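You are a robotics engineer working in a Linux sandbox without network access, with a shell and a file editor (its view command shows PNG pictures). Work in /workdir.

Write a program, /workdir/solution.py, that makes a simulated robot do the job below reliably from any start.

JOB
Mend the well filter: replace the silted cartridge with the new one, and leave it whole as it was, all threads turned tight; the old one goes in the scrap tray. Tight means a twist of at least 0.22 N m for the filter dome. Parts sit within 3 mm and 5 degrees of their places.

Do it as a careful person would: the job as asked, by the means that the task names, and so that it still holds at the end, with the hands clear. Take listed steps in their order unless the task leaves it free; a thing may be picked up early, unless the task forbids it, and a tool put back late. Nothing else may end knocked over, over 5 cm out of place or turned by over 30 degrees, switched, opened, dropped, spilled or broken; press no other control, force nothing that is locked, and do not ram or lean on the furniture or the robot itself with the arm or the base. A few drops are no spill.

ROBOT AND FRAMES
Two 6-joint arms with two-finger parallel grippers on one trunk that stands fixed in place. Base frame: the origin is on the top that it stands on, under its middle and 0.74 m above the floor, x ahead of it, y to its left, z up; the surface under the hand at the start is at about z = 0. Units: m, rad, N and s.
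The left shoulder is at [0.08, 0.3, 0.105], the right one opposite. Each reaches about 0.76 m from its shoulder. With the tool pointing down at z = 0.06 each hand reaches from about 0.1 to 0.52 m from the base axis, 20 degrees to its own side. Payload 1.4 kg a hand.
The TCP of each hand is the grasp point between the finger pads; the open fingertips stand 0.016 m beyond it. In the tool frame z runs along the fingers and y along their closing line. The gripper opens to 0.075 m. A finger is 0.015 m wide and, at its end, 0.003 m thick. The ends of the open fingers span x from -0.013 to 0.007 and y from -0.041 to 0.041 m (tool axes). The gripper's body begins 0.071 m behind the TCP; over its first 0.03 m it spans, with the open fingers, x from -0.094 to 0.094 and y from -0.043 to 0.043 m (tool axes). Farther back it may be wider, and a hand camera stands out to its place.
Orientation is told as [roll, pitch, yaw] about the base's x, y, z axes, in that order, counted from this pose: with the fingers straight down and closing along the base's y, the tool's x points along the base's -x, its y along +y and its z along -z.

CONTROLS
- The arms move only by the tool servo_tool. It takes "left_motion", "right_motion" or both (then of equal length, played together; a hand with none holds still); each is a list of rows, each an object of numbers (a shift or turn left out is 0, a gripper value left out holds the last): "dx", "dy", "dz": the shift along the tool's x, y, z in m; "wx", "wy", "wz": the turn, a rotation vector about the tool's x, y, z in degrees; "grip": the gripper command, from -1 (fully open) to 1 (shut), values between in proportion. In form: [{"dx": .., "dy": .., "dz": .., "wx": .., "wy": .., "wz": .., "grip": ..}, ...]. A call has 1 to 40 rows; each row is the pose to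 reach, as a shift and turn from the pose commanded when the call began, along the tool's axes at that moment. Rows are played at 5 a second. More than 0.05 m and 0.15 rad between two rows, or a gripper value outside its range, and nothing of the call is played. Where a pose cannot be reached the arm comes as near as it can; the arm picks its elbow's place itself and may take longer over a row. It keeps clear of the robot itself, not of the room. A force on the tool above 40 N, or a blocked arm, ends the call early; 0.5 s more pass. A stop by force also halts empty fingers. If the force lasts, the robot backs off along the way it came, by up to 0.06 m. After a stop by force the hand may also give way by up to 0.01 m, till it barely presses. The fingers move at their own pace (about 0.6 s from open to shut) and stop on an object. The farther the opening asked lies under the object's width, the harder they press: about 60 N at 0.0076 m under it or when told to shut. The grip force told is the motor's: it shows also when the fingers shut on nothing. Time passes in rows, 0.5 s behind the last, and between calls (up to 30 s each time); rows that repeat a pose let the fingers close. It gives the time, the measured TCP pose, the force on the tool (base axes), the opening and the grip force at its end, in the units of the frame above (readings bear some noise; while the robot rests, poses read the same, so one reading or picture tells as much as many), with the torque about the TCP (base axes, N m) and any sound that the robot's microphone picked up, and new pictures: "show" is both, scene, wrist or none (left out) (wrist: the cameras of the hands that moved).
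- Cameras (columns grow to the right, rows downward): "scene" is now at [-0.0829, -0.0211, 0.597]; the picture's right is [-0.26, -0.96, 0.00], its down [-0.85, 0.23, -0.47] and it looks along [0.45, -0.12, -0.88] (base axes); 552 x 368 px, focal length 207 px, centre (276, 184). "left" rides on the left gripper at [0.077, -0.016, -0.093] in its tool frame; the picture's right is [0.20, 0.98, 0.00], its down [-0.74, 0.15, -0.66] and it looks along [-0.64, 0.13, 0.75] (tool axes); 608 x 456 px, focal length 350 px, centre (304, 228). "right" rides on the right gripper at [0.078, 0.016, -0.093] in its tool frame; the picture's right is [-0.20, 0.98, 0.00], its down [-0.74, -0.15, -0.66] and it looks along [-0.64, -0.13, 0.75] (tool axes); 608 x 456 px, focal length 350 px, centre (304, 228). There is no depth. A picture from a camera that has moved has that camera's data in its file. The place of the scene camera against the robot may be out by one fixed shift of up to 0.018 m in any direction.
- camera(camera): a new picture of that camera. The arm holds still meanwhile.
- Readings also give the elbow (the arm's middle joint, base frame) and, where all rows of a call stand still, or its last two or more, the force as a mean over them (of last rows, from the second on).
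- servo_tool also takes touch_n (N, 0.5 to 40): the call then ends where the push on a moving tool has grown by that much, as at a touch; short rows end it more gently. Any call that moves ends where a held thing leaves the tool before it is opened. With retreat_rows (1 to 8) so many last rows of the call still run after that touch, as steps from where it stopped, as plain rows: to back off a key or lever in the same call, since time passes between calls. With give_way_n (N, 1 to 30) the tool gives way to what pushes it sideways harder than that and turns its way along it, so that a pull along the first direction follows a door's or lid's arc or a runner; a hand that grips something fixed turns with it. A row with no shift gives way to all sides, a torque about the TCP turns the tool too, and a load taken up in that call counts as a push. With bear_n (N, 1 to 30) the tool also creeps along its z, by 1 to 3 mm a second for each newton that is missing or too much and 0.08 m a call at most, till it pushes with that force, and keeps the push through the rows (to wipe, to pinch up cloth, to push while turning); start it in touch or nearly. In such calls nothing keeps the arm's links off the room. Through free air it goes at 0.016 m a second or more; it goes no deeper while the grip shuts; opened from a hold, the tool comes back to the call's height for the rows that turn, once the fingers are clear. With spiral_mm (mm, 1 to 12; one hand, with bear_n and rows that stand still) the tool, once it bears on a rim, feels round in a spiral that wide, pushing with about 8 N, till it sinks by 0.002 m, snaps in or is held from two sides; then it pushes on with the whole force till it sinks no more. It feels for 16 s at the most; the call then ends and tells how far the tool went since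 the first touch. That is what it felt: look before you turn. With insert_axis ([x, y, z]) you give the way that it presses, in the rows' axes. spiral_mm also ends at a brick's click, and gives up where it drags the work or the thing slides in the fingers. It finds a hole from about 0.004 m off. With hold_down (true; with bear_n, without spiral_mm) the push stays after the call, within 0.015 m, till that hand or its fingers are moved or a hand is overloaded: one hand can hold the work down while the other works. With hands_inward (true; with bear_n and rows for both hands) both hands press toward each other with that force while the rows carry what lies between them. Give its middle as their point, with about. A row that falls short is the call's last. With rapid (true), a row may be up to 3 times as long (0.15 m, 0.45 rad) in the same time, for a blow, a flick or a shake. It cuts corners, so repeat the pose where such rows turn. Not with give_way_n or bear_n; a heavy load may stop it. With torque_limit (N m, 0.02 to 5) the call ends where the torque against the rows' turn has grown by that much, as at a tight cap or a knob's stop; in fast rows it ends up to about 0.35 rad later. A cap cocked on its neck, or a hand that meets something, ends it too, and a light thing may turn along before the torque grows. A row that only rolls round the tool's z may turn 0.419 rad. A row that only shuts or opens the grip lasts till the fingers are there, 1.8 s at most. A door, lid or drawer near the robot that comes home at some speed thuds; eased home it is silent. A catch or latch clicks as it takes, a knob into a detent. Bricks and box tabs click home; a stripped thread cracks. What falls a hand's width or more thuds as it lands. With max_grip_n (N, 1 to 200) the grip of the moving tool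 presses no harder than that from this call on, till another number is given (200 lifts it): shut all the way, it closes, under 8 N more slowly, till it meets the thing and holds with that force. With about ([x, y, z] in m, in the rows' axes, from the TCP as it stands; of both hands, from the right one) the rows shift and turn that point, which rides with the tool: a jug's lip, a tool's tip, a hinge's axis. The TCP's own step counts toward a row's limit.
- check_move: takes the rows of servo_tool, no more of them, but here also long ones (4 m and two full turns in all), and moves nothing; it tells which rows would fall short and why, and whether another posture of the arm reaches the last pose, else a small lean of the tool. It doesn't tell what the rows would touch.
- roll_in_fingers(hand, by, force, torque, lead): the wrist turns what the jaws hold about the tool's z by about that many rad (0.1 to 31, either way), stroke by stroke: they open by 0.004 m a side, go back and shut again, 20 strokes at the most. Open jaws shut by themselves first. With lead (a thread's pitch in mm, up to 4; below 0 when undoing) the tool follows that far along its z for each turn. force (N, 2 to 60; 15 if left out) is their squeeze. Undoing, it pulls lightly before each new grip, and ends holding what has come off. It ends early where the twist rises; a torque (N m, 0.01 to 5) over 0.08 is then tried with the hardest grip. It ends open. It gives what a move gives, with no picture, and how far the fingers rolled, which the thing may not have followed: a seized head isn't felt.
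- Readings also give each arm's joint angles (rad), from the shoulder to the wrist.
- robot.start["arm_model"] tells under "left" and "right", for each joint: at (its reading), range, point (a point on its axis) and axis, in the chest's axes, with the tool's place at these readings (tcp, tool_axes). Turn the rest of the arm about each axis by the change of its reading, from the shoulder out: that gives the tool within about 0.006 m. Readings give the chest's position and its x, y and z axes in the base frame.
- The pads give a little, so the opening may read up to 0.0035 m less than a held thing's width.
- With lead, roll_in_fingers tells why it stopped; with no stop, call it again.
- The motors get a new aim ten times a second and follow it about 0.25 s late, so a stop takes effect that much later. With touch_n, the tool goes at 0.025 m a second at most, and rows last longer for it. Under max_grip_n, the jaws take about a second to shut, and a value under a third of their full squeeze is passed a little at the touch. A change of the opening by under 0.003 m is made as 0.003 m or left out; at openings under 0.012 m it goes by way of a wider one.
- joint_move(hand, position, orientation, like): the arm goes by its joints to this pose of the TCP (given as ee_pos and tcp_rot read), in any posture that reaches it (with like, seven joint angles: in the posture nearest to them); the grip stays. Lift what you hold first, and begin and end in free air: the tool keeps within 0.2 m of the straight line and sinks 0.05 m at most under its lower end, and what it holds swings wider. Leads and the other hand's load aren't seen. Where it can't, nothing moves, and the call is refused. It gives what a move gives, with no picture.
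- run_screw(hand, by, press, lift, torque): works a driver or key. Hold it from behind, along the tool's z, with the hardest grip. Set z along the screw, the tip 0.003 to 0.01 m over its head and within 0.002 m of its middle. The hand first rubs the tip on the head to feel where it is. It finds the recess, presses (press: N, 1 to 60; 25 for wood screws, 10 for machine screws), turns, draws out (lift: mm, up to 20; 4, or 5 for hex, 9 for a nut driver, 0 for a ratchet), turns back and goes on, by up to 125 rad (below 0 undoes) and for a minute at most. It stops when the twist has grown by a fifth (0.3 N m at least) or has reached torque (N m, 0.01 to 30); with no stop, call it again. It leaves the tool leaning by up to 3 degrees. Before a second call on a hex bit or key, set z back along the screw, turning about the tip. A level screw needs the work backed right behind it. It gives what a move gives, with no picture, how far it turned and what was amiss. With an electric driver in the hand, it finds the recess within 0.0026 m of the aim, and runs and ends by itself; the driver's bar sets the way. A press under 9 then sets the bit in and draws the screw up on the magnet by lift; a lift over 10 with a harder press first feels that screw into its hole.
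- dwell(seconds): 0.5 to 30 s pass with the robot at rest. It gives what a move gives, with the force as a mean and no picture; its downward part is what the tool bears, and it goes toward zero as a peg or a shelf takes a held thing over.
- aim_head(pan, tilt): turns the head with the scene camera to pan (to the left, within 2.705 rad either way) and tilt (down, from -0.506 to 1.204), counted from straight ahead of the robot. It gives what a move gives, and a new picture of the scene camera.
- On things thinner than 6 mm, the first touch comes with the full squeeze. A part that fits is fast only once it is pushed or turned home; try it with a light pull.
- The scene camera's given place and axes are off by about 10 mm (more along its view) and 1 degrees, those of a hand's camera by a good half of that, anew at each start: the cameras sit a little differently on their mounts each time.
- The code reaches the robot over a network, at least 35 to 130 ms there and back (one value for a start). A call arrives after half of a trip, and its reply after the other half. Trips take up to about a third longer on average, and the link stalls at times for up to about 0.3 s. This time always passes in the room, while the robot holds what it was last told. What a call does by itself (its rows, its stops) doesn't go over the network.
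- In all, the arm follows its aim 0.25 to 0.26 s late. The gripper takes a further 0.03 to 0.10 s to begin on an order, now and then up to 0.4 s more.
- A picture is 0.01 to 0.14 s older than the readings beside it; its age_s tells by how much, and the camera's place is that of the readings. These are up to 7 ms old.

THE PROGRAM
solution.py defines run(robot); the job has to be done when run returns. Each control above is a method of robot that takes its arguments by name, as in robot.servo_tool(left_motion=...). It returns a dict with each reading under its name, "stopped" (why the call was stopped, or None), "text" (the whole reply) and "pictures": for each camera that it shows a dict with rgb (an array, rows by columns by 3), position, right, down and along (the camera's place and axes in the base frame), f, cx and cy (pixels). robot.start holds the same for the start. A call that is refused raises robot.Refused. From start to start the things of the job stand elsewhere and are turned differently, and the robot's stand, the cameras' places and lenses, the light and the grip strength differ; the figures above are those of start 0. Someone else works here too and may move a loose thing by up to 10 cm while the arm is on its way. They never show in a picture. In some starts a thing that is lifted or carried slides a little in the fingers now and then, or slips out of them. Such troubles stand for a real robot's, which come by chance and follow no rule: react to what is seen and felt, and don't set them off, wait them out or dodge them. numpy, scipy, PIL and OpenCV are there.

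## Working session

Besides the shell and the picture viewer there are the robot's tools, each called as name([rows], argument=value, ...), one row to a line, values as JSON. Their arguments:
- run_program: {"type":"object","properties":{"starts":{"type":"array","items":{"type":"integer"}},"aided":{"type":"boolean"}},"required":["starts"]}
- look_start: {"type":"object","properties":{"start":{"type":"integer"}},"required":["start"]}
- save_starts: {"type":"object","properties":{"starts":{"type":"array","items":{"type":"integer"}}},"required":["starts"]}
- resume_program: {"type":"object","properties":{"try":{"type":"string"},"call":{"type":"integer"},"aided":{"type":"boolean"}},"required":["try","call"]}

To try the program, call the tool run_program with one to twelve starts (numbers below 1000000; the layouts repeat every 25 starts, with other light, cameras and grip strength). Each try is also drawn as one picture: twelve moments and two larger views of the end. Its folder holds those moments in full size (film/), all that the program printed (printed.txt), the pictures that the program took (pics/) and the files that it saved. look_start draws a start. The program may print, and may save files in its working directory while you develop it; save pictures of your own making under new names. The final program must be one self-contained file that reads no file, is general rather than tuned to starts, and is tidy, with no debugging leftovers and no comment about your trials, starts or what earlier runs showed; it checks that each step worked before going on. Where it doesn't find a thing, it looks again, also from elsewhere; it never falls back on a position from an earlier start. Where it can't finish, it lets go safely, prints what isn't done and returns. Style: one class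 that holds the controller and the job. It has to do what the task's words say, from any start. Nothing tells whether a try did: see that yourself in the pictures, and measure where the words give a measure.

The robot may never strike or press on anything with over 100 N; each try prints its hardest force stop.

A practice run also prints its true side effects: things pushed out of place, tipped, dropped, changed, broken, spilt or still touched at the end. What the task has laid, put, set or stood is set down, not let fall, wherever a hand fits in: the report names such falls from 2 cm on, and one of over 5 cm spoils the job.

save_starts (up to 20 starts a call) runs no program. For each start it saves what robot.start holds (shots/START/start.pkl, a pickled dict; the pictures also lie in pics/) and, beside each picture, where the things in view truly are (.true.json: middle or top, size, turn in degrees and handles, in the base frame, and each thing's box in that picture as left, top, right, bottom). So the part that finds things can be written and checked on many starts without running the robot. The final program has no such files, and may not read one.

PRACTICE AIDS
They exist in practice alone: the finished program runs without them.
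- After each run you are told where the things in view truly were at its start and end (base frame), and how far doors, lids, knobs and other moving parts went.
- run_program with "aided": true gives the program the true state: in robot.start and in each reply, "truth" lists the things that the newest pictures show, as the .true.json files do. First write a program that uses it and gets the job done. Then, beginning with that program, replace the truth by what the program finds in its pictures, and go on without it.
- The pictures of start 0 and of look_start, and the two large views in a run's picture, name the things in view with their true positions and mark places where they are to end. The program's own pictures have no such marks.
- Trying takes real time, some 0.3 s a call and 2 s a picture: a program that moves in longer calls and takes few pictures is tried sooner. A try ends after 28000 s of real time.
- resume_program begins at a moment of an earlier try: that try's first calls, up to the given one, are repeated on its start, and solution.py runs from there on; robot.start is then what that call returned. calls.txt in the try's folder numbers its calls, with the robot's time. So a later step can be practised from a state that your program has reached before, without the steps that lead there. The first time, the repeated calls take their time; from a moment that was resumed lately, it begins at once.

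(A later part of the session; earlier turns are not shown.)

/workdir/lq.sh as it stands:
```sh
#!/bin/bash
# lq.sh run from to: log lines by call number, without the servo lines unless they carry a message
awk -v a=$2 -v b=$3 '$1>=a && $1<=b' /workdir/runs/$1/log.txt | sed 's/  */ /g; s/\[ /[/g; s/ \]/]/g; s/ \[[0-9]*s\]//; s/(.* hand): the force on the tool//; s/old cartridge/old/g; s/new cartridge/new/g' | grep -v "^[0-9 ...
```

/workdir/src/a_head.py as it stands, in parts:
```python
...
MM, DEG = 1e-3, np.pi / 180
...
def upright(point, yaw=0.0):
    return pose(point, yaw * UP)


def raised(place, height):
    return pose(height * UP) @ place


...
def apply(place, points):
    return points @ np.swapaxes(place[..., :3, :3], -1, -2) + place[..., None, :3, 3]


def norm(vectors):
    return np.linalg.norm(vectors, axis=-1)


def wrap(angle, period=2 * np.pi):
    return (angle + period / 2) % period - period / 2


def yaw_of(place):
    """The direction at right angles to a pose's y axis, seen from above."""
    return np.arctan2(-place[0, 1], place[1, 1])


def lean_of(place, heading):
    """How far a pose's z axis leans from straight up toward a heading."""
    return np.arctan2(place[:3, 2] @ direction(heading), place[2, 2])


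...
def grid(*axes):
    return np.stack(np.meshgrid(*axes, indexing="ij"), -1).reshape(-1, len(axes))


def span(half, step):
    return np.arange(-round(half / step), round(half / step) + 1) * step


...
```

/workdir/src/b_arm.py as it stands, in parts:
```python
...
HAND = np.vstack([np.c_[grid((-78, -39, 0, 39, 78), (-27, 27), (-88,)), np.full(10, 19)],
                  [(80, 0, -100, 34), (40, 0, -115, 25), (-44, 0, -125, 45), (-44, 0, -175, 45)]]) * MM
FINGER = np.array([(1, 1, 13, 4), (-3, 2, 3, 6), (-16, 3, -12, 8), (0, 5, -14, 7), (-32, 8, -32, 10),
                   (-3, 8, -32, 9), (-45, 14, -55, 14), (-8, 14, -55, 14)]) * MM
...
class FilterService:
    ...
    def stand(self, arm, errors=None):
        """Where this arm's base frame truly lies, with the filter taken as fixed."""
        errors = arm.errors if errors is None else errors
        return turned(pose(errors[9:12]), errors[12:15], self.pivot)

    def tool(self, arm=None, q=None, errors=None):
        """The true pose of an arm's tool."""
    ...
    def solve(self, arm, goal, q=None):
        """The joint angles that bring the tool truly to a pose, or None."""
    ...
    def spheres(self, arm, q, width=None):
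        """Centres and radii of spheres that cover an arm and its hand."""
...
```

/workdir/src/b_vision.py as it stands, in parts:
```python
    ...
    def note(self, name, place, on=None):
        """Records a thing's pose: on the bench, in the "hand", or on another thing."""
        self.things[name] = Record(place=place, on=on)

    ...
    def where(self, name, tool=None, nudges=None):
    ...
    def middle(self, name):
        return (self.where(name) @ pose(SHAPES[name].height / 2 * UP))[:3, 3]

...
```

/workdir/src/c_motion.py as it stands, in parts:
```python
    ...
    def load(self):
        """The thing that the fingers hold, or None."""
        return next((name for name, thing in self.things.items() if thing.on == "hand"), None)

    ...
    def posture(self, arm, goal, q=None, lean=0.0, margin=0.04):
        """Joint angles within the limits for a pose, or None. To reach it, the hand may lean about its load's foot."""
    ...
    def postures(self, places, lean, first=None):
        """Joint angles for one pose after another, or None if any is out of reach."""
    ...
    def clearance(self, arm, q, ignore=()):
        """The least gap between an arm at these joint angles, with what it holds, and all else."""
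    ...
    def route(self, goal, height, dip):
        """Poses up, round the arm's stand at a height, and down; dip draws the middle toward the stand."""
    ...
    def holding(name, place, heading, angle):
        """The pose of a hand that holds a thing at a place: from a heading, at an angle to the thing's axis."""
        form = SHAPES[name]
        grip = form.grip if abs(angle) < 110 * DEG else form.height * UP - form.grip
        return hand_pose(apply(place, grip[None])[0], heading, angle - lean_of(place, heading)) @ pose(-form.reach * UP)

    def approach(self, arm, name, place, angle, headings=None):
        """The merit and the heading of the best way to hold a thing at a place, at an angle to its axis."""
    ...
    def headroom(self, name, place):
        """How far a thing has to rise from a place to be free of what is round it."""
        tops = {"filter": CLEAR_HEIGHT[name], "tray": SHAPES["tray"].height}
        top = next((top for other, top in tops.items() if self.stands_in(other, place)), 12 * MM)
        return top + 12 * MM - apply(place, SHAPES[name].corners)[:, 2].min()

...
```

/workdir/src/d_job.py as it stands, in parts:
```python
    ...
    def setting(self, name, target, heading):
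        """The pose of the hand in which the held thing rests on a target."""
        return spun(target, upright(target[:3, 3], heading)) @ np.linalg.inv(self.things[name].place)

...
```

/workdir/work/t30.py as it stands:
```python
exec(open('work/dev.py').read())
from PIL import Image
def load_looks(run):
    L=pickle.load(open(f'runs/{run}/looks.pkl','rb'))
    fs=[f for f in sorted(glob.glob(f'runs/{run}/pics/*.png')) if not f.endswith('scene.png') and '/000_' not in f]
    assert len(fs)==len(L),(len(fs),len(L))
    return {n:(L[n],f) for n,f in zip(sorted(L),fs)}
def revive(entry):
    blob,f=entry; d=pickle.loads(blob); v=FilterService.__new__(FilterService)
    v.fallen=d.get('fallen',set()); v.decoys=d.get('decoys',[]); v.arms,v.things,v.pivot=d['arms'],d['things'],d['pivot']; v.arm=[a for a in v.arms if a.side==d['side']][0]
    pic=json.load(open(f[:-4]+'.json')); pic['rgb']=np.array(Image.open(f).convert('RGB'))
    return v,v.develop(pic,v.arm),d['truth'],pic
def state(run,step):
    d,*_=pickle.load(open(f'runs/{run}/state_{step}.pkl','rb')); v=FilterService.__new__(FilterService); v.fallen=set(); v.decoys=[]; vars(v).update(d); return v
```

```bash
cd /workdir && grep -h "out of reach" runs/0[34]*/log.txt | grep "robot's body\|itself\|own" | cut -c1-260 | head -20; cat > work/t110.py <<'E'
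exec(open('work/t30.py').read())
run='046_start107'
v=state(run,'fit_the_new_cartridge'); M=pickle.load(open(f'runs/{run}/moves.pkl','rb'))
for side,n,q0,aim0,q,k in M:
    if n in (244,246,247,254,255):
        arm=v.arm; c,r=v.spheres(arm,q); own=len(c)-len(HAND)-2*len(FINGER)
        print(n,(q/DEG).round(0),'clear',round(v.clearance(arm,q)*1e3),'tool',v.tool(arm,q)[:3,3],'elbow',c[6])
        base=np.r_[apply(v.stand(arm),arm.points)[0],0.05]
        for nm,b in (('sh0',np.r_[c[0],r[0]]),('sh1',np.r_[c[1],r[1]]),('sh2',np.r_[c[2],r[2]]),('sh3',np.r_[c[3],r[3]]),('base',base)):
            d=norm(c[own:]-b[:3])-r[own:]-b[3]; print('   ',nm,b,round(d.min()*1e3),d.argmin(),end='')
        print()
E
python work/t110.py
```

```text
199   t=381 r n=24 [-190.   122.8  145.2] yaw 82 tilt 18.5 F [ 1 -1 -2] Mz 0.09 w 0.0747  right hand out of reach, approached as far as the arm can: row 15 (row 15: the arm would meet the robot's body
200   t=382 r n=11 [-189.8  123.4  145.2] yaw 81 tilt 18.6 F [ 1 -2 -1] Mz 0.05 w 0.0747  right hand out of reach, approached as far as the arm can: row 2 (row 2: the arm would meet the robot's body; 
203   t=390 r n=13 [-206.1  122.2  176.7] yaw 81 tilt 19.3 F [ 2 -3 -3] Mz 0.09 w 0.0747  right hand out of reach, approached as far as the arm can: row 3 (row 3: the arm would meet the robot's body; 
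204   t=391 r n=13 [-206.2  122.2  176.7] yaw 81 tilt 19.2 F [ 2 -2 -4] Mz 0.09 w 0.0747  right hand out of reach, approached as far as the arm can: row 2 (row 2: the arm would meet the robot's body; 
207   t=398 r n=14 [-216.9  120.7  199.7] yaw 81 tilt 19.3 F [ 2 -2 -3] Mz 0.06 w 0.0747  right hand out of reach, approached as far as the arm can: row 2 (row 2: the arm would meet the robot's body; 
208   t=400 r n=13 [-217.6  120.4  199.9] yaw 81 tilt 19.5 F [ 1  1 -2] Mz 0.1 w 0.0747  right hand out of reach, approached as far as the arm can: row 2 (row 2: the arm would meet the robot's body; 
211   t=407 r n=13 [-217.6  120.5  200.2] yaw 81 tilt 19.5 F [1 1 0] Mz 0.06 w 0.0747  right hand out of reach, approached as far as the arm can: row 2 (row 2: the arm would meet the robot's body; 
212   t=408 r n=13 [-217.6  120.5  200.3] yaw 81 tilt 19.5 F [1 2 0] Mz 0.08 w 0.0747  right hand out of reach, approached as far as the arm can: row 2 (row 2: the arm would meet the robot's body; 
215   t=416 r n=13 [-217.6  120.5  200.4] yaw 81 tilt 19.6 F [0 1 0] Mz 0.08 w 0.0747  right hand out of reach, approached as far as the arm can: row 2 (row 2: the arm would meet the robot's body; 
216   t=417 r n=13 [-217.6  120.5  200.4] yaw 81 tilt 19.6 F [ 1  0 -1] Mz 0.07 w 0.0747  right hand out of reach, approached as far as the arm can: row 2 (row 2: the arm would meet the robot's body; 
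178   t=350 r n=29 [-240.3 -162.3  246.1] yaw 104 tilt 20.9 F [ 0 -1  2] Mz 0.08 w 0.0751  right hand out of reach, approached as far as the arm can: row 26 (row 26: the arm would meet the robot's body; short by 0.004 m and 0.017 rad)
210   t=442 l n=2 [ 60.5 168.2 105.7] yaw 2 tilt 52.1 F [ 2 -2 -4] Mz 0.08 w 0.0752  left hand out of reach, approached as far as the arm can: row 2 (row 2: the arm would meet the robot's body; short by 0.017 m and 0.0 rad)
246   t=516 r n=13 [ -95.8 -170.2  138.6] yaw 47 tilt 8.7 F [1 1 2] Mz -0.04 w 0.075  right hand out of reach, approached as far as the arm can: row 11 (row 11: the arm would meet the robot's body; short by 0.005 m and 0.035 rad)
247   t=522 r n=9 [ -90.5 -165.8  128.5] yaw 48 tilt 5.1 F [0 0 2] Mz -0.05 w 0.075  right hand out of reach, approached as far as the arm can: row 8 (row 8: the arm would meet the robot's body; short by 0.012 m and 0.052 rad)
254   t=541 r n=17 [ -94.3 -169.7  137.8] yaw 47 tilt 8.0 F [2 2 2] Mz -0.03 w 0.075  right hand out of reach, approached as far as the arm can: row 16 (row 16: the arm would meet the robot's body; short by 0.02 m and 0.105 rad)
255   t=545 r n=13 [ -92.6 -168.4  131.5] yaw 47 tilt 6.3 F [2 2 3] Mz -0.07 w 0.075  right hand out of reach, approached as far as the arm can: row 12 (row 12: the arm would meet the robot's body; short by 0.015 m and 0.087 rad)
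244 [-22. -13. 114.  74.  83. -50.] clear 42 tool [ 0.23  -0.373  0.128] elbow [ 0.002 -0.268  0.361]
    sh0 [ 0.058 -0.29   0.104  0.042] 101 9    sh1 [ 0.048 -0.286  0.146  0.042] 87 9    sh2 [ 0.039 -0.283  0.189  0.042] 86 9    sh3 [ 0.03  -0.279  0.232  0.042] 97 9    base [ 0.04  -0.283  0.062  0.05 ] 132 9
246 [ -6. -39. 127.  86.  91. -54.] clear 4 tool [ 0.138 -0.329  0.139] elbow [-0.108 -0.268  0.307]
    sh0 [ 0.059 -0.285  0.104  0.042] 12 14    sh1 [ 0.031 -0.282  0.137  0.042] 26 19    sh2 [ 0.003 -0.279  0.171  0.042] 40 21    sh3 [-0.025 -0.276  0.205  0.042] 58 9    base [ 0.04  -0.283  0.062  0.05 ] 41 14
247 [ -6. -35. 127.  85.  88. -55.] clear 4 tool [ 0.143 -0.324  0.129] elbow [-0.092 -0.269  0.319]
    sh0 [ 0.059 -0.285  0.104  0.042] 12 14    sh1 [ 0.034 -0.282  0.139  0.042] 27 19    sh2 [ 0.009 -0.28   0.175  0.042] 41 21    sh3 [-0.017 -0.277  0.211  0.042] 60 9    base [ 0.04  -0.283  0.062  0.05 ] 39 14
254 [ -6. -38. 127.  86.  91. -53.] clear 5 tool [ 0.139 -0.328  0.138] elbow [-0.105 -0.269  0.31 ]
    sh0 [ 0.059 -0.285  0.104  0.042] 13 14    sh1 [ 0.032 -0.282  0.138  0.042] 27 19    sh2 [ 0.004 -0.279  0.172  0.042] 41 21    sh3 [-0.023 -0.277  0.207  0.042] 57 9    base [ 0.04  -0.283  0.062  0.05 ] 41 14
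255 [ -7. -36. 127.  85.  89. -54.] clear 4 tool [ 0.141 -0.327  0.132] elbow [-0.098 -0.267  0.315]
    sh0 [ 0.059 -0.285  0.104  0.042] 12 14    sh1 [ 0.033 -0.282  0.139  0.042] 26 19    sh2 [ 0.007 -0.279  0.174  0.042] 41 21    sh3 [-0.02  -0.276  0.209  0.042] 59 9    base [ 0.04  -0.283  0.062  0.05 ] 39 14
```

```bash
cd /workdir && cat > work/t111.py <<'E'
exec(open('work/t30.py').read())
def dbg(run,look,name,place=None):
    L=load_looks(run); v,shot,truth,pic=revive(L[look])
    place=v.where(name) if place is None else place
    print(run,name,v.middle(name),place[:3,2],{n:v.where(n)[:3,3].round(3).tolist() for n in v.things if v.things[n].on is None})
    for arm in v.arms:
        for angle in span(130,10)*DEG:
            for heading in yaw_of(place)+np.array([0,np.pi]):
                tilt=wrap(angle-lean_of(place,heading))
                if abs(tilt)>62*DEG: continue
                hand=v.holding(name,place,heading,angle); low=v.posture(arm,hand,arm.zero,margin=0.09)
                raw=v.solve(arm,hand,arm.zero)
                if low is None: print(arm.side,round(angle/DEG),round(heading/DEG),round(tilt/DEG),'no posture',None if raw is None else (raw/DEG).round(0)); continue
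                hi=v.posture(arm,raised(hand,v.headroom(name,place)-5*MM),low,margin=0.06)
                cs={o:round(v.clearance(arm,low,[n for n in v.things if n!=o])*1e3) for o in ('filter','tray','leaflet','dome','screen','wall') if o in v.things}
                print(arm.side,round(angle/DEG),round(heading/DEG),round(tilt/DEG),hi is not None,cs)
dbg('046_start121',221,'old cartridge')
E
python work/t111.py
```

```text
046_start121 old cartridge [ 0.28  -0.171  0.024] [-1.    -0.011  0.   ] {'leaflet': [0.536, 0.079, 0.0], 'filter': [0.248, 0.103, 0.0], 'wall': [0.248, 0.103, 0.0], 'dome': [0.35, 0.383, 0.0], 'tray': [0.267, -0.289, 0.0], 'new cartridge': [0.121, -0.009, 0.0], 'screen': [0.129, 0.103, -0.0], 'old cartridge': [0.315, -0.171, 0.024]}
left -130 1 -40 no posture None
left -120 1 -30 no posture None
left -110 1 -20 no posture None
left -100 1 -10 no posture None
left -90 1 0 no posture None
left -80 1 10 no posture None
left -70 1 20 no posture [ 70.  59.  36.  76. 109.  70.]
left -60 1 30 no posture [ 73.  54.  48.  67. 119.  72.]
left -50 1 40 True {'filter': -12, 'tray': -22, 'leaflet': -12, 'dome': -12, 'screen': -12, 'wall': -12}
left -40 1 50 True {'filter': -12, 'tray': -24, 'leaflet': -12, 'dome': -12, 'screen': -12, 'wall': -12}
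left -30 1 60 True {'filter': -34, 'tray': -34, 'leaflet': -34, 'dome': -34, 'screen': -34, 'wall': -34}
left 30 -179 -60 True {'filter': -45, 'tray': -45, 'leaflet': -45, 'dome': -45, 'screen': -45, 'wall': -45}
left 40 -179 -50 True {'filter': -45, 'tray': -45, 'leaflet': -45, 'dome': -45, 'screen': -45, 'wall': -45}
left 50 -179 -40 True {'filter': -33, 'tray': -33, 'leaflet': -33, 'dome': -33, 'screen': -33, 'wall': -33}
left 60 -179 -30 True {'filter': -20, 'tray': -26, 'leaflet': -20, 'dome': -20, 'screen': -20, 'wall': -20}
left 70 -179 -20 True {'filter': 0, 'tray': -26, 'leaflet': 0, 'dome': 0, 'screen': 0, 'wall': 0}
left 80 -179 -10 no posture [  76.   54.   48.   73.  100. -102.]
left 90 -179 0 no posture [  73.   59.   37.   82.   90. -105.]
left 100 -179 10 no posture None
left 110 -179 20 no posture None
left 120 -179 30 no posture None
left 130 -179 40 no posture None
right -130 1 -40 no posture [19. 48. 79. 90. 78. 14.]
right -120 1 -30 True {'filter': 24, 'tray': -26, 'leaflet': -3, 'dome': 24, 'screen': 24, 'wall': 24}
right -110 1 -20 True {'filter': 23, 'tray': -26, 'leaflet': 23, 'dome': 23, 'screen': 23, 'wall': 23}
right -100 1 -10 True {'filter': 22, 'tray': -25, 'leaflet': 22, 'dome': 22, 'screen': 22, 'wall': 22}
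right -90 1 0 True {'filter': 22, 'tray': -25, 'leaflet': 22, 'dome': 22, 'screen': 22, 'wall': 22}
right -80 1 10 True {'filter': 22, 'tray': -24, 'leaflet': 22, 'dome': 22, 'screen': 22, 'wall': 22}
right -70 1 20 True {'filter': 22, 'tray': -24, 'leaflet': 22, 'dome': 22, 'screen': 22, 'wall': 22}
right -60 1 30 True {'filter': 23, 'tray': -23, 'leaflet': 23, 'dome': 23, 'screen': 23, 'wall': 23}
right -50 1 40 True {'filter': 10, 'tray': -22, 'leaflet': 10, 'dome': 10, 'screen': 10, 'wall': 10}
right -40 1 50 True {'filter': -12, 'tray': -24, 'leaflet': -12, 'dome': -12, 'screen': -12, 'wall': -12}
right -30 1 60 True {'filter': -34, 'tray': -34, 'leaflet': -34, 'dome': -34, 'screen': -34, 'wall': -34}
right 30 -179 -60 no posture None
right 40 -179 -50 no posture [ 75. -18. 169.  10. 137. 247.]
right 50 -179 -40 no posture [ 69. -25. 164.  21. 126. 243.]
right 60 -179 -30 no posture [ 61. -26. 158.  30. 115. 238.]
right 70 -179 -20 no posture [ 54. -24. 152.  37. 105. 232.]
right 80 -179 -10 no posture [ 47. -19. 145.  45.  97. 226.]
right 90 -179 0 no posture [ 41. -13. 138.  52.  90. 220.]
right 100 -179 10 no posture [ 36.  -5. 131.  60.  84. 215.]
right 110 -179 20 no posture [ 27.  12. 114.  70.  81. 205.]
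right 120 -179 30 no posture [ 24.  21. 105.  80.  78. 201.]
right 130 -179 40 no posture [ 22.  30.  96.  90.  76. 197.]
```

```bash
cd /workdir && cat runs/046_start104/printed.txt; ./lq.sh 046_start104 150 300 150 | grep -v "search\|SCRAP\|FREE" | head -60
```

```text
Trying again, because the screen slipped out of the fingers.
Trying again, because no hand can get at the screen.
Trying again, because no hand can take the screen where it has to go.
Trying again, because the screen doesn't go into its seat.
Trying again, because the screen doesn't go into its seat.
Trying again, because the screen doesn't go into its seat.
Trying again, because the screen doesn't go into its seat.
Trying again, because the screen doesn't go into its seat.
Stopped, because the screen doesn't go into its seat. Not done: refit the screen, refit the bung, <lambda>, <lambda>, scrap the old cartridge
calls 623 real 2653
151 study screen True [0.24, 0.29] [216.1 144.9 28.2] axis [-4. 9.2 -0.] ev 0.01 err[1.1 -7.8 -0.8] tilt 90.0/90
152 GRASP screen @[455.6 338.8 28.2]
161 BRING screen @[337.6 352.7 28.2]
162 inhand screen 0.2 slid [-10.4 -1.1 12.3] -0.0 was err[0.5 -7.9 -0.] tilt 90.1/90 now err[1.9 -13.2 -15.2] tilt 90.1/90
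164 inhand screen 0.25 slid [-1.5 -0.1 3.3] 0.1 was err[3.5 -10.3 -14.9] tilt 90.1/90 now err[3.5 -10.5 -18.6] tilt 90.0/90
172 LET_GO screen @[337.6 352.7 28.2] None
178 study screen True [0.37, 0.3] [65.8 243.2 30.] axis [0. 0. 10.] ev 0.57 err[-30.9 63.6 1.5] tilt 0.0/90
178 TAKE screen @[322.6 378.7 0.]
178 plan -> (left 0.175 0.580)
180 fit False {'filter': 0.0, 'screen': 0.24} tool [0. 0. 0.] moved [0. 0. 0.] err[-20.9 -5.4 1.5] tilt 0.0/90
180 study screen True [0.18, 0.35] [99.1 173.9 28.2] axis [5.1 -8.6 0.] ev -0.00 err[2.6 -6.1 -0.8] tilt 90.0/90
182 TRACK_DOWN screen
184 study screen True [0.21, 0.34] [98. 179.9 28.2] axis [5.7 -8.2 0.] ev 0.00 err[1.6 -0.1 -0.8] tilt 90.0/90
185 parking -> @[322.6 378.7 0.]
185 TAKE screen @[322.6 378.7 0.]
185 plan -> (left 0.873 -0.963)
187 study screen True [0.18, 0.32] [99.9 173.7 28.2] axis [5.1 -8.6 0.] ev 0.00 err[3.5 -6.3 -0.8] tilt 90.0/90
188 GRASP screen @[341.6 368.7 28.2]
198 BRING screen @[322.6 378.7 0.]
199 inhand screen 0.28 slid [-1.6 -0. 15.7] -1.5 was err[5.6 -11.3 0.5] tilt 90.0/89 now err[0.8 -3.4 -12.9] tilt 88.5/89
201 inhand screen 0.24 slid [2.9 -1.2 10.4] 3.5 was err[11.9 -0.5 -0.4] tilt 0.8/177 now err[16.3 -1.3 -9.6] tilt 4.0/177
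206 LET_GO screen @[322.6 378.7 0.] None
210 t=442 l n=2 [60.5 168.2 105.7] yaw 2 tilt 52.1 F [2 -2 -4] Mz 0.08 w 0.0752 left hand out of reach, approached as far as the arm can: row 2 (row 2
211 fit True {'filter': 0.0, 'screen': 0.5} tool [1.1 0. 1.5] moved [-3.5 -0. -0.] err[-0.8 1.3 -0.5] tilt 0.0/180
211 ===== take_out_the_old_cartridge
213 fit True {'filter': 0.0, 'tray': 0.94} tool [0.2 0. 1.4] moved [-1. -0.1 -0.] err[1.9 -0.4 -0.5] tilt 0.0/0 dyaw -0 true -1
213 scrap_place -> @[461.1 479.8 4.]
213 TAKE old @[461.1 479.8 4.]
213 plan -> (left 0.175 0.399)
215 fit True {'filter': 0.92, 'old ca': 0.92} tool [0.1 -0.1 -0.1] moved [0.3 -0.5 -0.7] err[0.3 -0.4 -0.7] tilt 0.1/0
216 GRASP old @[231.8 211.9 85.3]
225 BRING old @[461.1 479.8 4.]
226 inhand old 0.38 slid [-0.6 -0. 0.6] 1.5 was err[0. -0.8 -1.2] tilt 0.2/0 now err[0.1 -0.8 -1.6] tilt 1.5/0
228 inhand old 0.41 slid [1.8 -0.5 -1.2] -1.5 was err[3.8 -1.9 -1.3] tilt 0.9/0 now err[2.7 -2.9 -0.4] tilt 0.6/0
228 fit True {'tray': 0.97} tool [-0.2 0.3 1.] moved [1. -1.4 -0.] err[2.8 -1.8 -0.5] tilt 0.0/0 dyaw -0 true -1
228 not_red -> 0.008
238 LET_GO old @[461.1 479.8 4.] tray
244 fit True {'filter': 0.0, 'old ca': 0.94} tool [0.1 -0.3 0.1] moved [-0.1 0.5 -0.3] err[2.5 0.1 -0.3] tilt 0.3/0
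244 ===== fit_the_new_cartridge
244 TAKE new @[231.5 212.2 28.]
244 plan -> (left 0.175 -0.545)
246 fit True {'filter': 0.9, 'new ca': 0.83} tool [0.6 0.9 1.6] moved [-1. 0.4 -0.] err[-1.2 -0.4 -0.] tilt 0.0/0
247 GRASP new @[349. 119.4 58.]
255 BRING new @[231.5 212.2 28.]
256 inhand new 0.37 slid [2.7 -1.2 -0.6] -1.9 was err[-0.7 -1.3 0.3] tilt 0.1/0 now err[-3. -1.3 0.4] tilt 1.8/0
258 inhand new 0.38 slid [0.3 -0. -0.3] 0.1 was err[-0.7 0.1 -0.2] tilt 0.5/1 now err[-1. -0. 0.1] tilt 0.4/1
265 LET_GO new @[231.5 212.2 28.] filter
271 fit True {'filter': 0.91, 'new ca': 0.77} tool [-0.5 0.6 -0.1] moved [-0.3 0.1 -0.8] err[-0. -0. -0.8] tilt 0.4/0
271 ===== refit_the_screen
271 TRACK_DOWN screen
273 fit True {'filter': 0.75, 'screen': 0.67} tool [-0.8 -1. -0.3] moved [-3.9 -2.7 -0.] err[-0.6 -0.4 -0.5] tilt 0.0/180
273 TAKE screen @[231.5 212.2 40.]
273 plan -> (left 0.175 0.312)
275 fit True {'filter': 0.52, 'screen': 0.67} tool [-0.1 -0.8 0.2] moved [-2. -1.7 -0.] err[-0.7 -0.1 -0.5] tilt 0.0/180
276 GRASP screen @[311.2 381.2 50.]
283 BRING screen @[231.5 212.2 40.]
284 inhand screen 0.18 slid [-0.9 -0. -0.3] 1.0 was err[0.2 -1.2 0.1] tilt 0.3/180 now err[0.7 -1. 0.6] tilt 0.7/180
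286 inhand screen 0.17 slid [0. 0.1 0.1] -0.0 was err[0.3 -0.8 0.5] tilt 0.6/178 now err[0.3 -0.6 0.4] tilt 0.6/178
289 t=578 l n=4 touch_n=10 [-2.1 -0.1 146.2] yaw 22 tilt 11.3 F [-1 2 0] Mz 0.02 w 0.056 <scre err[-0.5 -0.8 -0.4] tilt 0.3/179> stopped in row 4  cha
291 t=596 l n=3 bear_n=8 spiral_mm=7 [1.2 6.2 146.1] yaw 23 tilt 9.6 F [-3 0 7] Mz 0.09 w 0.056 <scre err[0.2 1.1 -0.5] tilt 2.1/178> the left tool we
```

```bash
cd /workdir && cat runs/046_start102/printed.txt; ./lq.sh 046_start102 120 200 150 | grep -v "SCRAP" | head -50
```

```text
Trying again, because there is no clear way for the arm.
Stopped, because the screen slipped out of the fingers. Not done: set the screen aside, take out the old cartridge, fit the new cartridge, refit the screen, refit the bung, <lambda>, <lambda>, scrap the old cartridge
calls 135 real 396
128 BRING screen @[97.7 130.4 0.]
129 inhand screen 0.25 slid [-0. -0. -0.9] -0.0 was err[-0.8 -0.9 0.2] tilt 0.2/0 now err[-0.8 -1.1 1.1] tilt 0.2/0
129 travel -> False
129 travel -> False
129 FREE_HAND
130 search new 0 scene 0.17 [151. 11.2 0.] 0
130 parking -> @[223.7 -421.4 0.]
130 BRING screen @[223.7 -421.4 0.]
131 inhand screen 0.25 slid [0.3 0. -0.3] -0.5 was err[-0.7 -1.6 1.1] tilt 0.2/0 now err[-0.8 -1.8 1.2] tilt 0.4/0
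132 FREE_HAND
134 RETIRE
```

```bash
cd /workdir && cat work/t102.py | head -30; cat > work/t112.py <<'E'
exec(open('work/t30.py').read())
L=load_looks('046_start102'); v,shot,truth,pic=revive(L[129])
print({n:v.where(n)[:3,3].round(3).tolist() for n in v.things if v.things[n].on is None},v.arm.side,[ (a.rest/DEG).round(0) for a in v.arms])
name='screen'; target=upright([0.0977,0.1304,0])
held=v.things[name]; v.note(name,target); ang=np.arctan2(-held.place[0, 2], -held.place[2, 2]); m,heading=v.approach(v.arm,name,target,ang); print(m,heading/DEG,ang/DEG,v.approach(v.arm,name,target,20*DEG)); v.things[name]=held
goal=raised(v.setting(name,target,heading),v.headroom(name,target))
floor=max(v.tool()[2,3],goal[2,3]); print(floor,goal[2,3])
for rise,dip in grid([0,0.02,0.04],[0,0.06,0.13]):
    up,ac,dn=v.route(goal,floor+rise,dip); T=v.postures(up+ac+dn,25*DEG); 
    if T is None: print(rise,dip,None); continue
    print(rise,dip,[round(v.clearance(v.arm,q)*1e3) for q in T])
E
python work/t112.py
```

```text
exec(open('work/t101.py').read().split("runs=sorted")[0])
def trav(old,v,goal):
    q0=v.arm.q; ok=old(v,goal)
    if not ok:
        floor=max(v.tool()[2,3],goal[2,3]); b=v.bearing(v.arm,goal[:3,3])
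        print('  travel fails; q',np.round(q0/DEG),'goal r',round(norm((goal[:3,3]-v.arm.points[0])[:2]),2),'z',round(goal[2,3],3),'s',round(wrap(yaw_of(goal)-b)/DEG),'q',None if (g:=v.posture(v.arm,goal,v.arm.zero,25*DEG)) is None else np.round(g/DEG), 'room',None if g is None else round(v.clearance(v.arm,g)*1e3), 'room0',round(v.clearance(v.arm,q0)*1e3))
        for rise in (0,0.04,0.1):
            up,ac,dn=v.route(goal,floor+rise,0); q=q0; out=None; room=[]
            for i,p in enumerate(up+ac+dn):
                n=v.posture(v.arm,p,q,25*DEG)
                if n is None: s=v.solve(v.arm,p,q); out=(i,len(up),len(ac),len(dn),None if s is None else np.round(s/DEG)); break
                q=n; room.append(round(v.clearance(v.arm,q)*1e3))
            print('    ',rise,out,room[len(up)-1:len(up+ac)])
    return ok
o=FilterService.travel; FilterService.travel=lambda v,g:trav(o,v,g)
FilterService.go=lambda v,g:v.travel(g) or (_ for _ in ()).throw(RuntimeError('no way'))
exec("runs=sorted"+open('work/t101.py').read().split("runs=sorted")[1])
{'leaflet': [0.449, -0.144, 0.0], 'filter': [0.21, -0.209, 0.0], 'wall': [0.21, -0.209, 0.0], 'dome': [0.141, 0.006, -0.0], 'tray': [0.501, -0.473, 0.0], 'new cartridge': [0.354, -0.349, 0.0]} right [array([11.,  4., 97., 79., 89., 11.]), array([ -0., -16.,  98.,  81.,  90.,  -0.])]
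0.0023505096311066988 84.99522792833822 18.96386885650756 (np.float64(0.0013908161713076734), np.float64(1.483446575832541))
0.15940728405169988 0.07366289879032376
0.0 0.0 [47, 47, 47, 47, 36, 21, 7, -6, -12, -6, 2, 8, 14, 14, 16, 19, 17, 3, 4, 4, 3, 4, 4]
0.0 0.06 [47, 47, 47, 47, 47, 47, 47, 45, 34, 22, 16, 14, 14, 14, 14, 14, 19, 3, 4, 4, 3, 4, 4]
0.0 0.13 [47, 47, 47, 43, 39, 36, 33, 32, 35, 41, 47, 37, 14, 14, 14, 14, 21, 3, 4, 4, 3, 4, 4]
0.02 0.0 [67, 67, 67, 61, 46, 31, 17, 3, -6, -3, 5, 8, 29, 34, 34, 28, 20, 4, 3, 4, 4, 3, 4, 4]
0.02 0.06 [67, 67, 67, 67, 67, 67, 64, 54, 43, 31, 21, 23, 34, 34, 34, 34, 20, 4, 3, 4, 4, 3, 4, 4]
0.02 0.13 [67, 67, 62, 56, 53, 50, 48, 47, 50, 55, 63, 40, 34, 34, 34, 34, 23, 4, 3, 4, 4, 3, 4, 4]
0.04 0.0 [60, 73, 78, 80, 81, 70, 55, 40, 26, 13, 1, 1, 6, 17, 31, 52, 47, 36, 22, 6, 4, 3, 3, 4, 3, 4, 4]
0.04 0.06 [60, 73, 78, 79, 80, 80, 80, 80, 73, 61, 53, 41, 29, 26, 35, 41, 54, 42, 23, 6, 4, 3, 3, 4, 3, 4, 4]
0.04 0.13 [60, 73, 78, 77, 70, 65, 62, 61, 60, 63, 65, 70, 66, 54, 48, 50, 46, 41, 24, 6, 4, 3, 3, 4, 3, 4, 4]
```

```bash
cd /workdir && for s in 112 109 117 105; do echo == $s; cat runs/046_start$s/printed.txt | cut -c1-150; grep -h "drops\|study" runs/046_start$s/log.txt | head -5 | cut -c1-150; done
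```

```text
== 112
Trying again, because the old cartridge slipped out of the fingers.
Trying again, because no hand can get at the old cartridge.
Trying again, because no hand can get at the old cartridge.
Trying again, because no hand can get at the old cartridge.
Trying again, because no hand can get at the old cartridge.
Trying again, because the new cartridge slipped out of the fingers.
Trying again, because no hand can take the new cartridge where it has to go.
Trying again, because the new cartridge doesn't go into its seat.
Trying again, because no hand can get at the old cartridge.
Trying again, because no hand can get at the old cartridge.
Trying again, because no hand can get at the old cartridge.
Trying again, because no hand can get at the old cartridge.
Trying again, because no hand can get at the old cartridge.
Stopped, because no hand can get at the old cartridge. Not done: scrap the old cartridge
calls 495 real 2740
0 drops ['old cartridge', 'new cartridge']
164   study old cartridge False [0.12, 0.1] [ 258.2 -169.8   34.4] axis [ 0.  0. 10.]  err[  92.9 -247.2   11. ] tilt 0.0/90
166   study old cartridge False [0.06, 0.04] [ 252.1 -335.1   34.4] axis [ 0.  0. 10.]  err[  86.8 -412.5   11. ] tilt 0.0/90
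168   study old cartridge False [0.06, 0.15] [ 298.5 -198.6   24. ] axis [ 7.1 -7.1  0. ]  err[ 133.5 -276.4    0. ] tilt 90.0/90
171   study old cartridge True [0.14, 0.39] [161.1  73.   24. ] axis [-5.2  8.5 -0. ]  err[-4.6 -3.9 -0. ] tilt 90.0/90
== 109
Trying again, because the old cartridge slipped out of the fingers.
Trying again, because the new cartridge slipped out of the fingers.
Trying again, because no hand can take the new cartridge where it has to go.
Trying again, because no hand can get at the new cartridge.
Trying again, because no hand can get at the new cartridge.
Trying again, because no hand can get at the new cartridge.
Stopped, because no hand can get at the new cartridge. Not done: fit the new cartridge, refit the screen, refit the bung, <lambda>, <lambda>, scrap th
calls 262 real 1133
0 drops ['old cartridge', 'new cartridge']
171   study old cartridge False [0.09, 0.1] [ 276.1 -151.6   24. ] axis [5.7 8.2 0. ]  err[  72.8 -132.2  -11. ] tilt 90.0/180
173   study old cartridge False [0.05, 0.12] [ 205.1 -237.2   24. ] axis [7.1 7.  0. ]  err[   1.9 -218.   -11. ] tilt 90.0/180
175   study old cartridge False [0.07, 0.07] [ 236.  -164.2   34.4] axis [ 0.  0. 10.]  err[  32.4 -145.4    0. ] tilt 0.0/180
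243   study new cartridge True [0.17, 0.83] [ 257.8 -126.7   24. ] axis [-9.4 -3.5  0. ]  err[0.2 2.2 0. ] tilt 90.0/90
== 117
Trying again, because the old cartridge slipped out of the fingers.
Trying again, because no hand can get at the old cartridge.
Trying again, because no hand can get at the old cartridge.
Trying again, because no hand can get at the old cartridge.
Trying again, because no hand can get at the old cartridge.
Trying again, because the new cartridge slipped out of the fingers.
Trying again, because no hand can take the new cartridge where it has to go.
Trying again, because the old cartridge isn't where it was set down.
calls 375 real 1749
0 drops ['old cartridge', 'new cartridge']
169   study old cartridge False [0.08, 0.18] [ 229.6 -132.2   24. ] axis [3.9 9.2 0. ]  err[-10.4 -24.8   0. ] tilt 90.0/90
171   study old cartridge False [0.1, 0.19] [ 255.3 -131.4   24. ] axis [10.  -0.4  0. ]  err[ 15.7 -24.6   0. ] tilt 90.0/90
173   study old cartridge False [0.07, 0.04] [ 224.2 -127.9   34.4] axis [ 0.  0. 10.]  err[-16. -21.  11.] tilt 0.0/90
178   study old cartridge True [0.16, 0.51] [ 240.7 -108.2   24. ] axis [-3.6 -9.3  0. ]  err[ 0.3 -1.9  0. ] tilt 90.0/90
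== 105
Trying again, because the screen slipped out of the fingers.
Trying again, because no hand can get at the screen.
Trying again, because no hand can get at the screen.
Trying again, because no hand can get at the screen.
Trying again, because no hand can get at the screen.
Stopped, because no hand can get at the screen. Not done: set the screen aside, take out the old cartridge, fit the new cartridge, refit the screen, r
calls 188 real 1739
0 drops ['screen']
140   study screen False [0.02, 0.06] [-199.   173.5   28.2] axis [ 7.9 -6.1 -0. ] ev 0.77 err[-129.2 -494.    -0.8] tilt 90.0/90
142   study screen False [0.06, 0.11] [-132.1  234.    28.2] axis [-7.3 -6.9  0. ] ev 0.01 err[ -63.  -433.5   -0.8] tilt 90.0/90
144   study screen False [0.12, 0.12] [-71.2  96.   28.2] axis [-6.2  7.9 -0. ] ev 0.26 err[  -2.  -570.8   -0.8] tilt 90.0/90
149   study screen False [0.21, 0.1] [ 172.1 -121.8   30. ] axis [ 0.  0. 10.] ev 0.56 err[ 241.6 -789.     1.5] tilt 0.0/90
```

```bash
cd /workdir && sed -i 's/^dbg(.*$//' work/t111.py && cat >> work/t111.py <<'E'
import sys
dbg(sys.argv[1],int(sys.argv[2]),sys.argv[3])
E
grep -n "study old cartridge True" runs/046_start112/log.txt | tail -3 | cut -c1-100; python - <<'E'
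import pickle
for r in ('112','109'):
    print(sorted(pickle.load(open(f'/workdir/runs/046_start{r}/looks.pkl','rb')))[-12:])
E
```

```text
738:469   study old cartridge True [0.14, 0.54] [159.5  73.6  24. ] axis [-5.1  8.6  0. ]  err[-6.1 
757:479   study old cartridge True [0.14, 0.58] [160.4  73.3  24. ] axis [-5.1  8.6  0. ]  err[-5.3 
776:489   study old cartridge True [0.14, 0.54] [159.4  72.6  24. ] axis [-5.   8.7  0. ]  err[-6.3 
[466, 467, 469, 471, 476, 477, 479, 481, 486, 487, 489, 491]
[196, 212, 214, 227, 232, 234, 236, 239, 243, 248, 253, 258]
```

```bash
cd /workdir && python work/t111.py 046_start112 491 'old cartridge' | grep -v "None$" | cut -c1-170 | head -24;  python work/t111.py 046_start109 248 'new cartridge' | grep -v "None$" | cut -c1-170 | head -24; ls runs/046_start112 | head -30 | tr '\n' ' '
```

```text
046_start112 old cartridge [ 0.428 -0.115  0.024] [-0.502  0.865  0.   ] {'leaflet': [0.619, -0.171, 0.0], 'filter': [0.268, -0.188, 0.0], 'wall': [0.268, -0.188, 0.0], '
left -70 300 20 no posture [ 48.  56.  44.  60.  86. -12.]
left -60 300 30 True {'filter': 23, 'tray': 23, 'leaflet': -19, 'dome': 23, 'screen': 23, 'wall': 23}
left -50 300 40 True {'filter': 10, 'tray': 10, 'leaflet': -18, 'dome': 10, 'screen': 10, 'wall': 10}
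left -40 300 50 True {'filter': -12, 'tray': -12, 'leaflet': -17, 'dome': -12, 'screen': -12, 'wall': -12}
left -30 300 60 True {'filter': -34, 'tray': -34, 'leaflet': -34, 'dome': -34, 'screen': -34, 'wall': -34}
left 30 120 -60 no posture [ 43.  35. 126. -40.  75. 171.]
left 40 120 -50 no posture [ 43.  31. 121. -20.  77. 169.]
left 50 120 -40 no posture [ 44.  29. 112.  -0.  80. 168.]
left 60 120 -30 no posture [ 45.  31. 101.  19.  82. 167.]
left 70 120 -20 no posture [ 45.  36.  88.  37.  85. 166.]
left 80 120 -10 no posture [ 46.  43.  71.  56.  88. 166.]
left 90 120 0 no posture [ 47.  55.  47.  78.  90. 167.]
right -130 300 -40 True {'filter': 15, 'tray': 17, 'leaflet': -26, 'dome': 17, 'screen': 17, 'wall': 17}
right -120 300 -30 True {'filter': 21, 'tray': 24, 'leaflet': -21, 'dome': 24, 'screen': 24, 'wall': 24}
right -110 300 -20 True {'filter': 23, 'tray': 23, 'leaflet': -18, 'dome': 23, 'screen': 23, 'wall': 23}
right -100 300 -10 True {'filter': 22, 'tray': 22, 'leaflet': -19, 'dome': 22, 'screen': 22, 'wall': 22}
right -90 300 0 True {'filter': 22, 'tray': 22, 'leaflet': -19, 'dome': 22, 'screen': 22, 'wall': 22}
right -80 300 10 True {'filter': 22, 'tray': 22, 'leaflet': -19, 'dome': 22, 'screen': 22, 'wall': 22}
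right -70 300 20 True {'filter': 22, 'tray': 22, 'leaflet': -19, 'dome': 22, 'screen': 22, 'wall': 22}
right -60 300 30 True {'filter': 23, 'tray': 23, 'leaflet': -19, 'dome': 23, 'screen': 23, 'wall': 23}
right -50 300 40 True {'filter': 10, 'tray': 10, 'leaflet': -18, 'dome': 10, 'screen': 10, 'wall': 10}
right -40 300 50 no posture [ 47.  41.  77.  79. 137. 115.]
right -30 300 60 no posture [ 50.  48.  72.  90. 144. 125.]
046_start109 new cartridge [ 0.495 -0.324  0.024] [-0.937 -0.348  0.   ] {'leaflet': [0.523, -0.096, 0.0], 'filter': [0.237, -0.198, 0.0], 'wall': [0.237, -0.198, 0.0], '
right -100 20 -10 no posture [  1.  60.  40.  89.  93. -16.]
right -90 20 0 True {'filter': 22, 'tray': -17, 'leaflet': 0, 'dome': 15, 'screen': 22, 'wall': 22}
right -80 20 10 True {'filter': 22, 'tray': -17, 'leaflet': 20, 'dome': 0, 'screen': 22, 'wall': 22}
right -70 20 20 True {'filter': 22, 'tray': -18, 'leaflet': 22, 'dome': -15, 'screen': 22, 'wall': 22}
right -60 20 30 True {'filter': 23, 'tray': -18, 'leaflet': 23, 'dome': -24, 'screen': 23, 'wall': 23}
right -50 20 40 True {'filter': 10, 'tray': -18, 'leaflet': 10, 'dome': -29, 'screen': 10, 'wall': 10}
right -40 20 50 True {'filter': -12, 'tray': -18, 'leaflet': -12, 'dome': -32, 'screen': -12, 'wall': -12}
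right -30 20 60 True {'filter': -34, 'tray': -34, 'leaflet': -34, 'dome': -35, 'screen': -34, 'wall': -34}
right 30 -160 -60 no posture [-15.  22. 150. -47.  59. 163.]
right 40 -160 -50 no posture [-14.  15. 144. -24.  64. 159.]
right 50 -160 -40 no posture [-12.  12. 137.  -4.  69. 157.]
right 60 -160 -30 no posture [-10.  12. 128.  13.  75. 155.]
right 70 -160 -20 no posture [ -8.  15. 117.  29.  80. 155.]
right 80 -160 -10 no posture [ -6.  20. 106.  44.  85. 156.]
right 90 -160 0 no posture [ -4.  27.  94.  58.  90. 158.]
right 100 -160 10 no posture [ -3.  35.  80.  73.  94. 160.]
right 110 -160 20 no posture [  1.  62.  32. 103.  96. 165.]
calls.txt film film.png fit0006.jpg fit0008.jpg fit0010.jpg fit0012.jpg fit0014.jpg fit0016.jpg fit0018.jpg fit0023.jpg fit0025.jpg fit0033.jpg fit0043.jpg fit0051.jpg fit0059.jpg fit0066.jpg fit0073.jpg fit0081.jpg fit0110.jpg fit0113.jpg fit0141.jpg fit0143.jpg fit0145.jpg fit0161.jpg fit0173.jpg fit0178.jpg fit0183.jpg fit0188.jpg fit0193.jpg 
```

```bash
cd /workdir && cat runs/046_start121/printed.txt | tail -8 | cut -c1-120; ./lq.sh 046_start121 240 270 150 | head -34
```

```text
Trying again, because no hand can get at the old cartridge.
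Trying again, because the new cartridge slipped out of the fingers.
Trying again, because there is no clear way for the arm.
Trying again, because the new cartridge is nowhere to be seen.
Trying again, because the new cartridge is nowhere to be seen.
Trying again, because the new cartridge is nowhere to be seen.
Stopped, because the new cartridge is nowhere to be seen. Not done: fit the new cartridge, refit the screen, refit the b
calls 314 real 1788
240 fit False {'filter': 0.96, 'new ca': 0.17} tool [0. 0. 0.] moved [0. 0. 0.] err[155.1 42.6 28.] tilt 0.0/180
242 fit False {'filter': 0.94, 'new ca': 0.12} tool [0. 0. 0.] moved [0. 0. 0.] err[155.1 42.6 28.] tilt 0.0/180
242 FIND new
243 search new 0 scene 0.93 [-155. -41. 0.] 0
243 search new 90 scene 0.42 [-123.9 -30.7 24.] -164
243 plan -> (right 0.279 1.480)
243 travel -> False
243 travel -> False
243 FREE_HAND
245 TRACK_DOWN new
245 travel -> False
245 FIND new
246 search new 0 scene 0.25 [-159. -6. 0.] 0
246 search new 90 scene 0.3 [-77.7 54.3 24.] -85
248 search new 0 hand 0.2 [343. -700. 0.] 0
248 search new 90 hand 0.32 [197.3 -184.2 24.] 95
249 search new 0 scene 0.21 [171. 147. 0.] 0
249 search new 90 scene 0.3 [-95.6 -36.1 24.] -179
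251 search new 0 hand 0.32 [-162. -66. 0.] 0
251 search new 90 hand 0.48 [-161.2 -46.2 24.] 69
252 search new 0 scene 0.21 [171. 147. 0.] 0
252 search new 90 scene 0.3 [-159.4 -35.6 24.] -2
254 search new 0 hand 0.25 [229. -250. 0.] 0
254 search new 90 hand 0.45 [194.9 -202.3 24.] 93
255 search new 0 scene 0.21 [171. 147. 0.] 0
255 search new 90 scene 0.3 [-95.6 -36.1 24.] -179
257 search new 0 hand 0.32 [-154. -70. 0.] 0
257 search new 90 hand 0.45 [-182.4 -49.7 24.] 60
258 search new 0 scene 0.21 [171. 147. 0.] 0
258 search new 90 scene 0.3 [203.7 -67. 24.] -112
259 search new 0 scene 0.24 [171. 150. 0.] 0
259 search new 90 scene 0.34 [-155.3 -40.6 24.] -157
260 search new 0 scene 0.32 [-158. -9. 0.] 0
260 search new 90 scene 0.36 [-165.4 -41. 24.] 0
```

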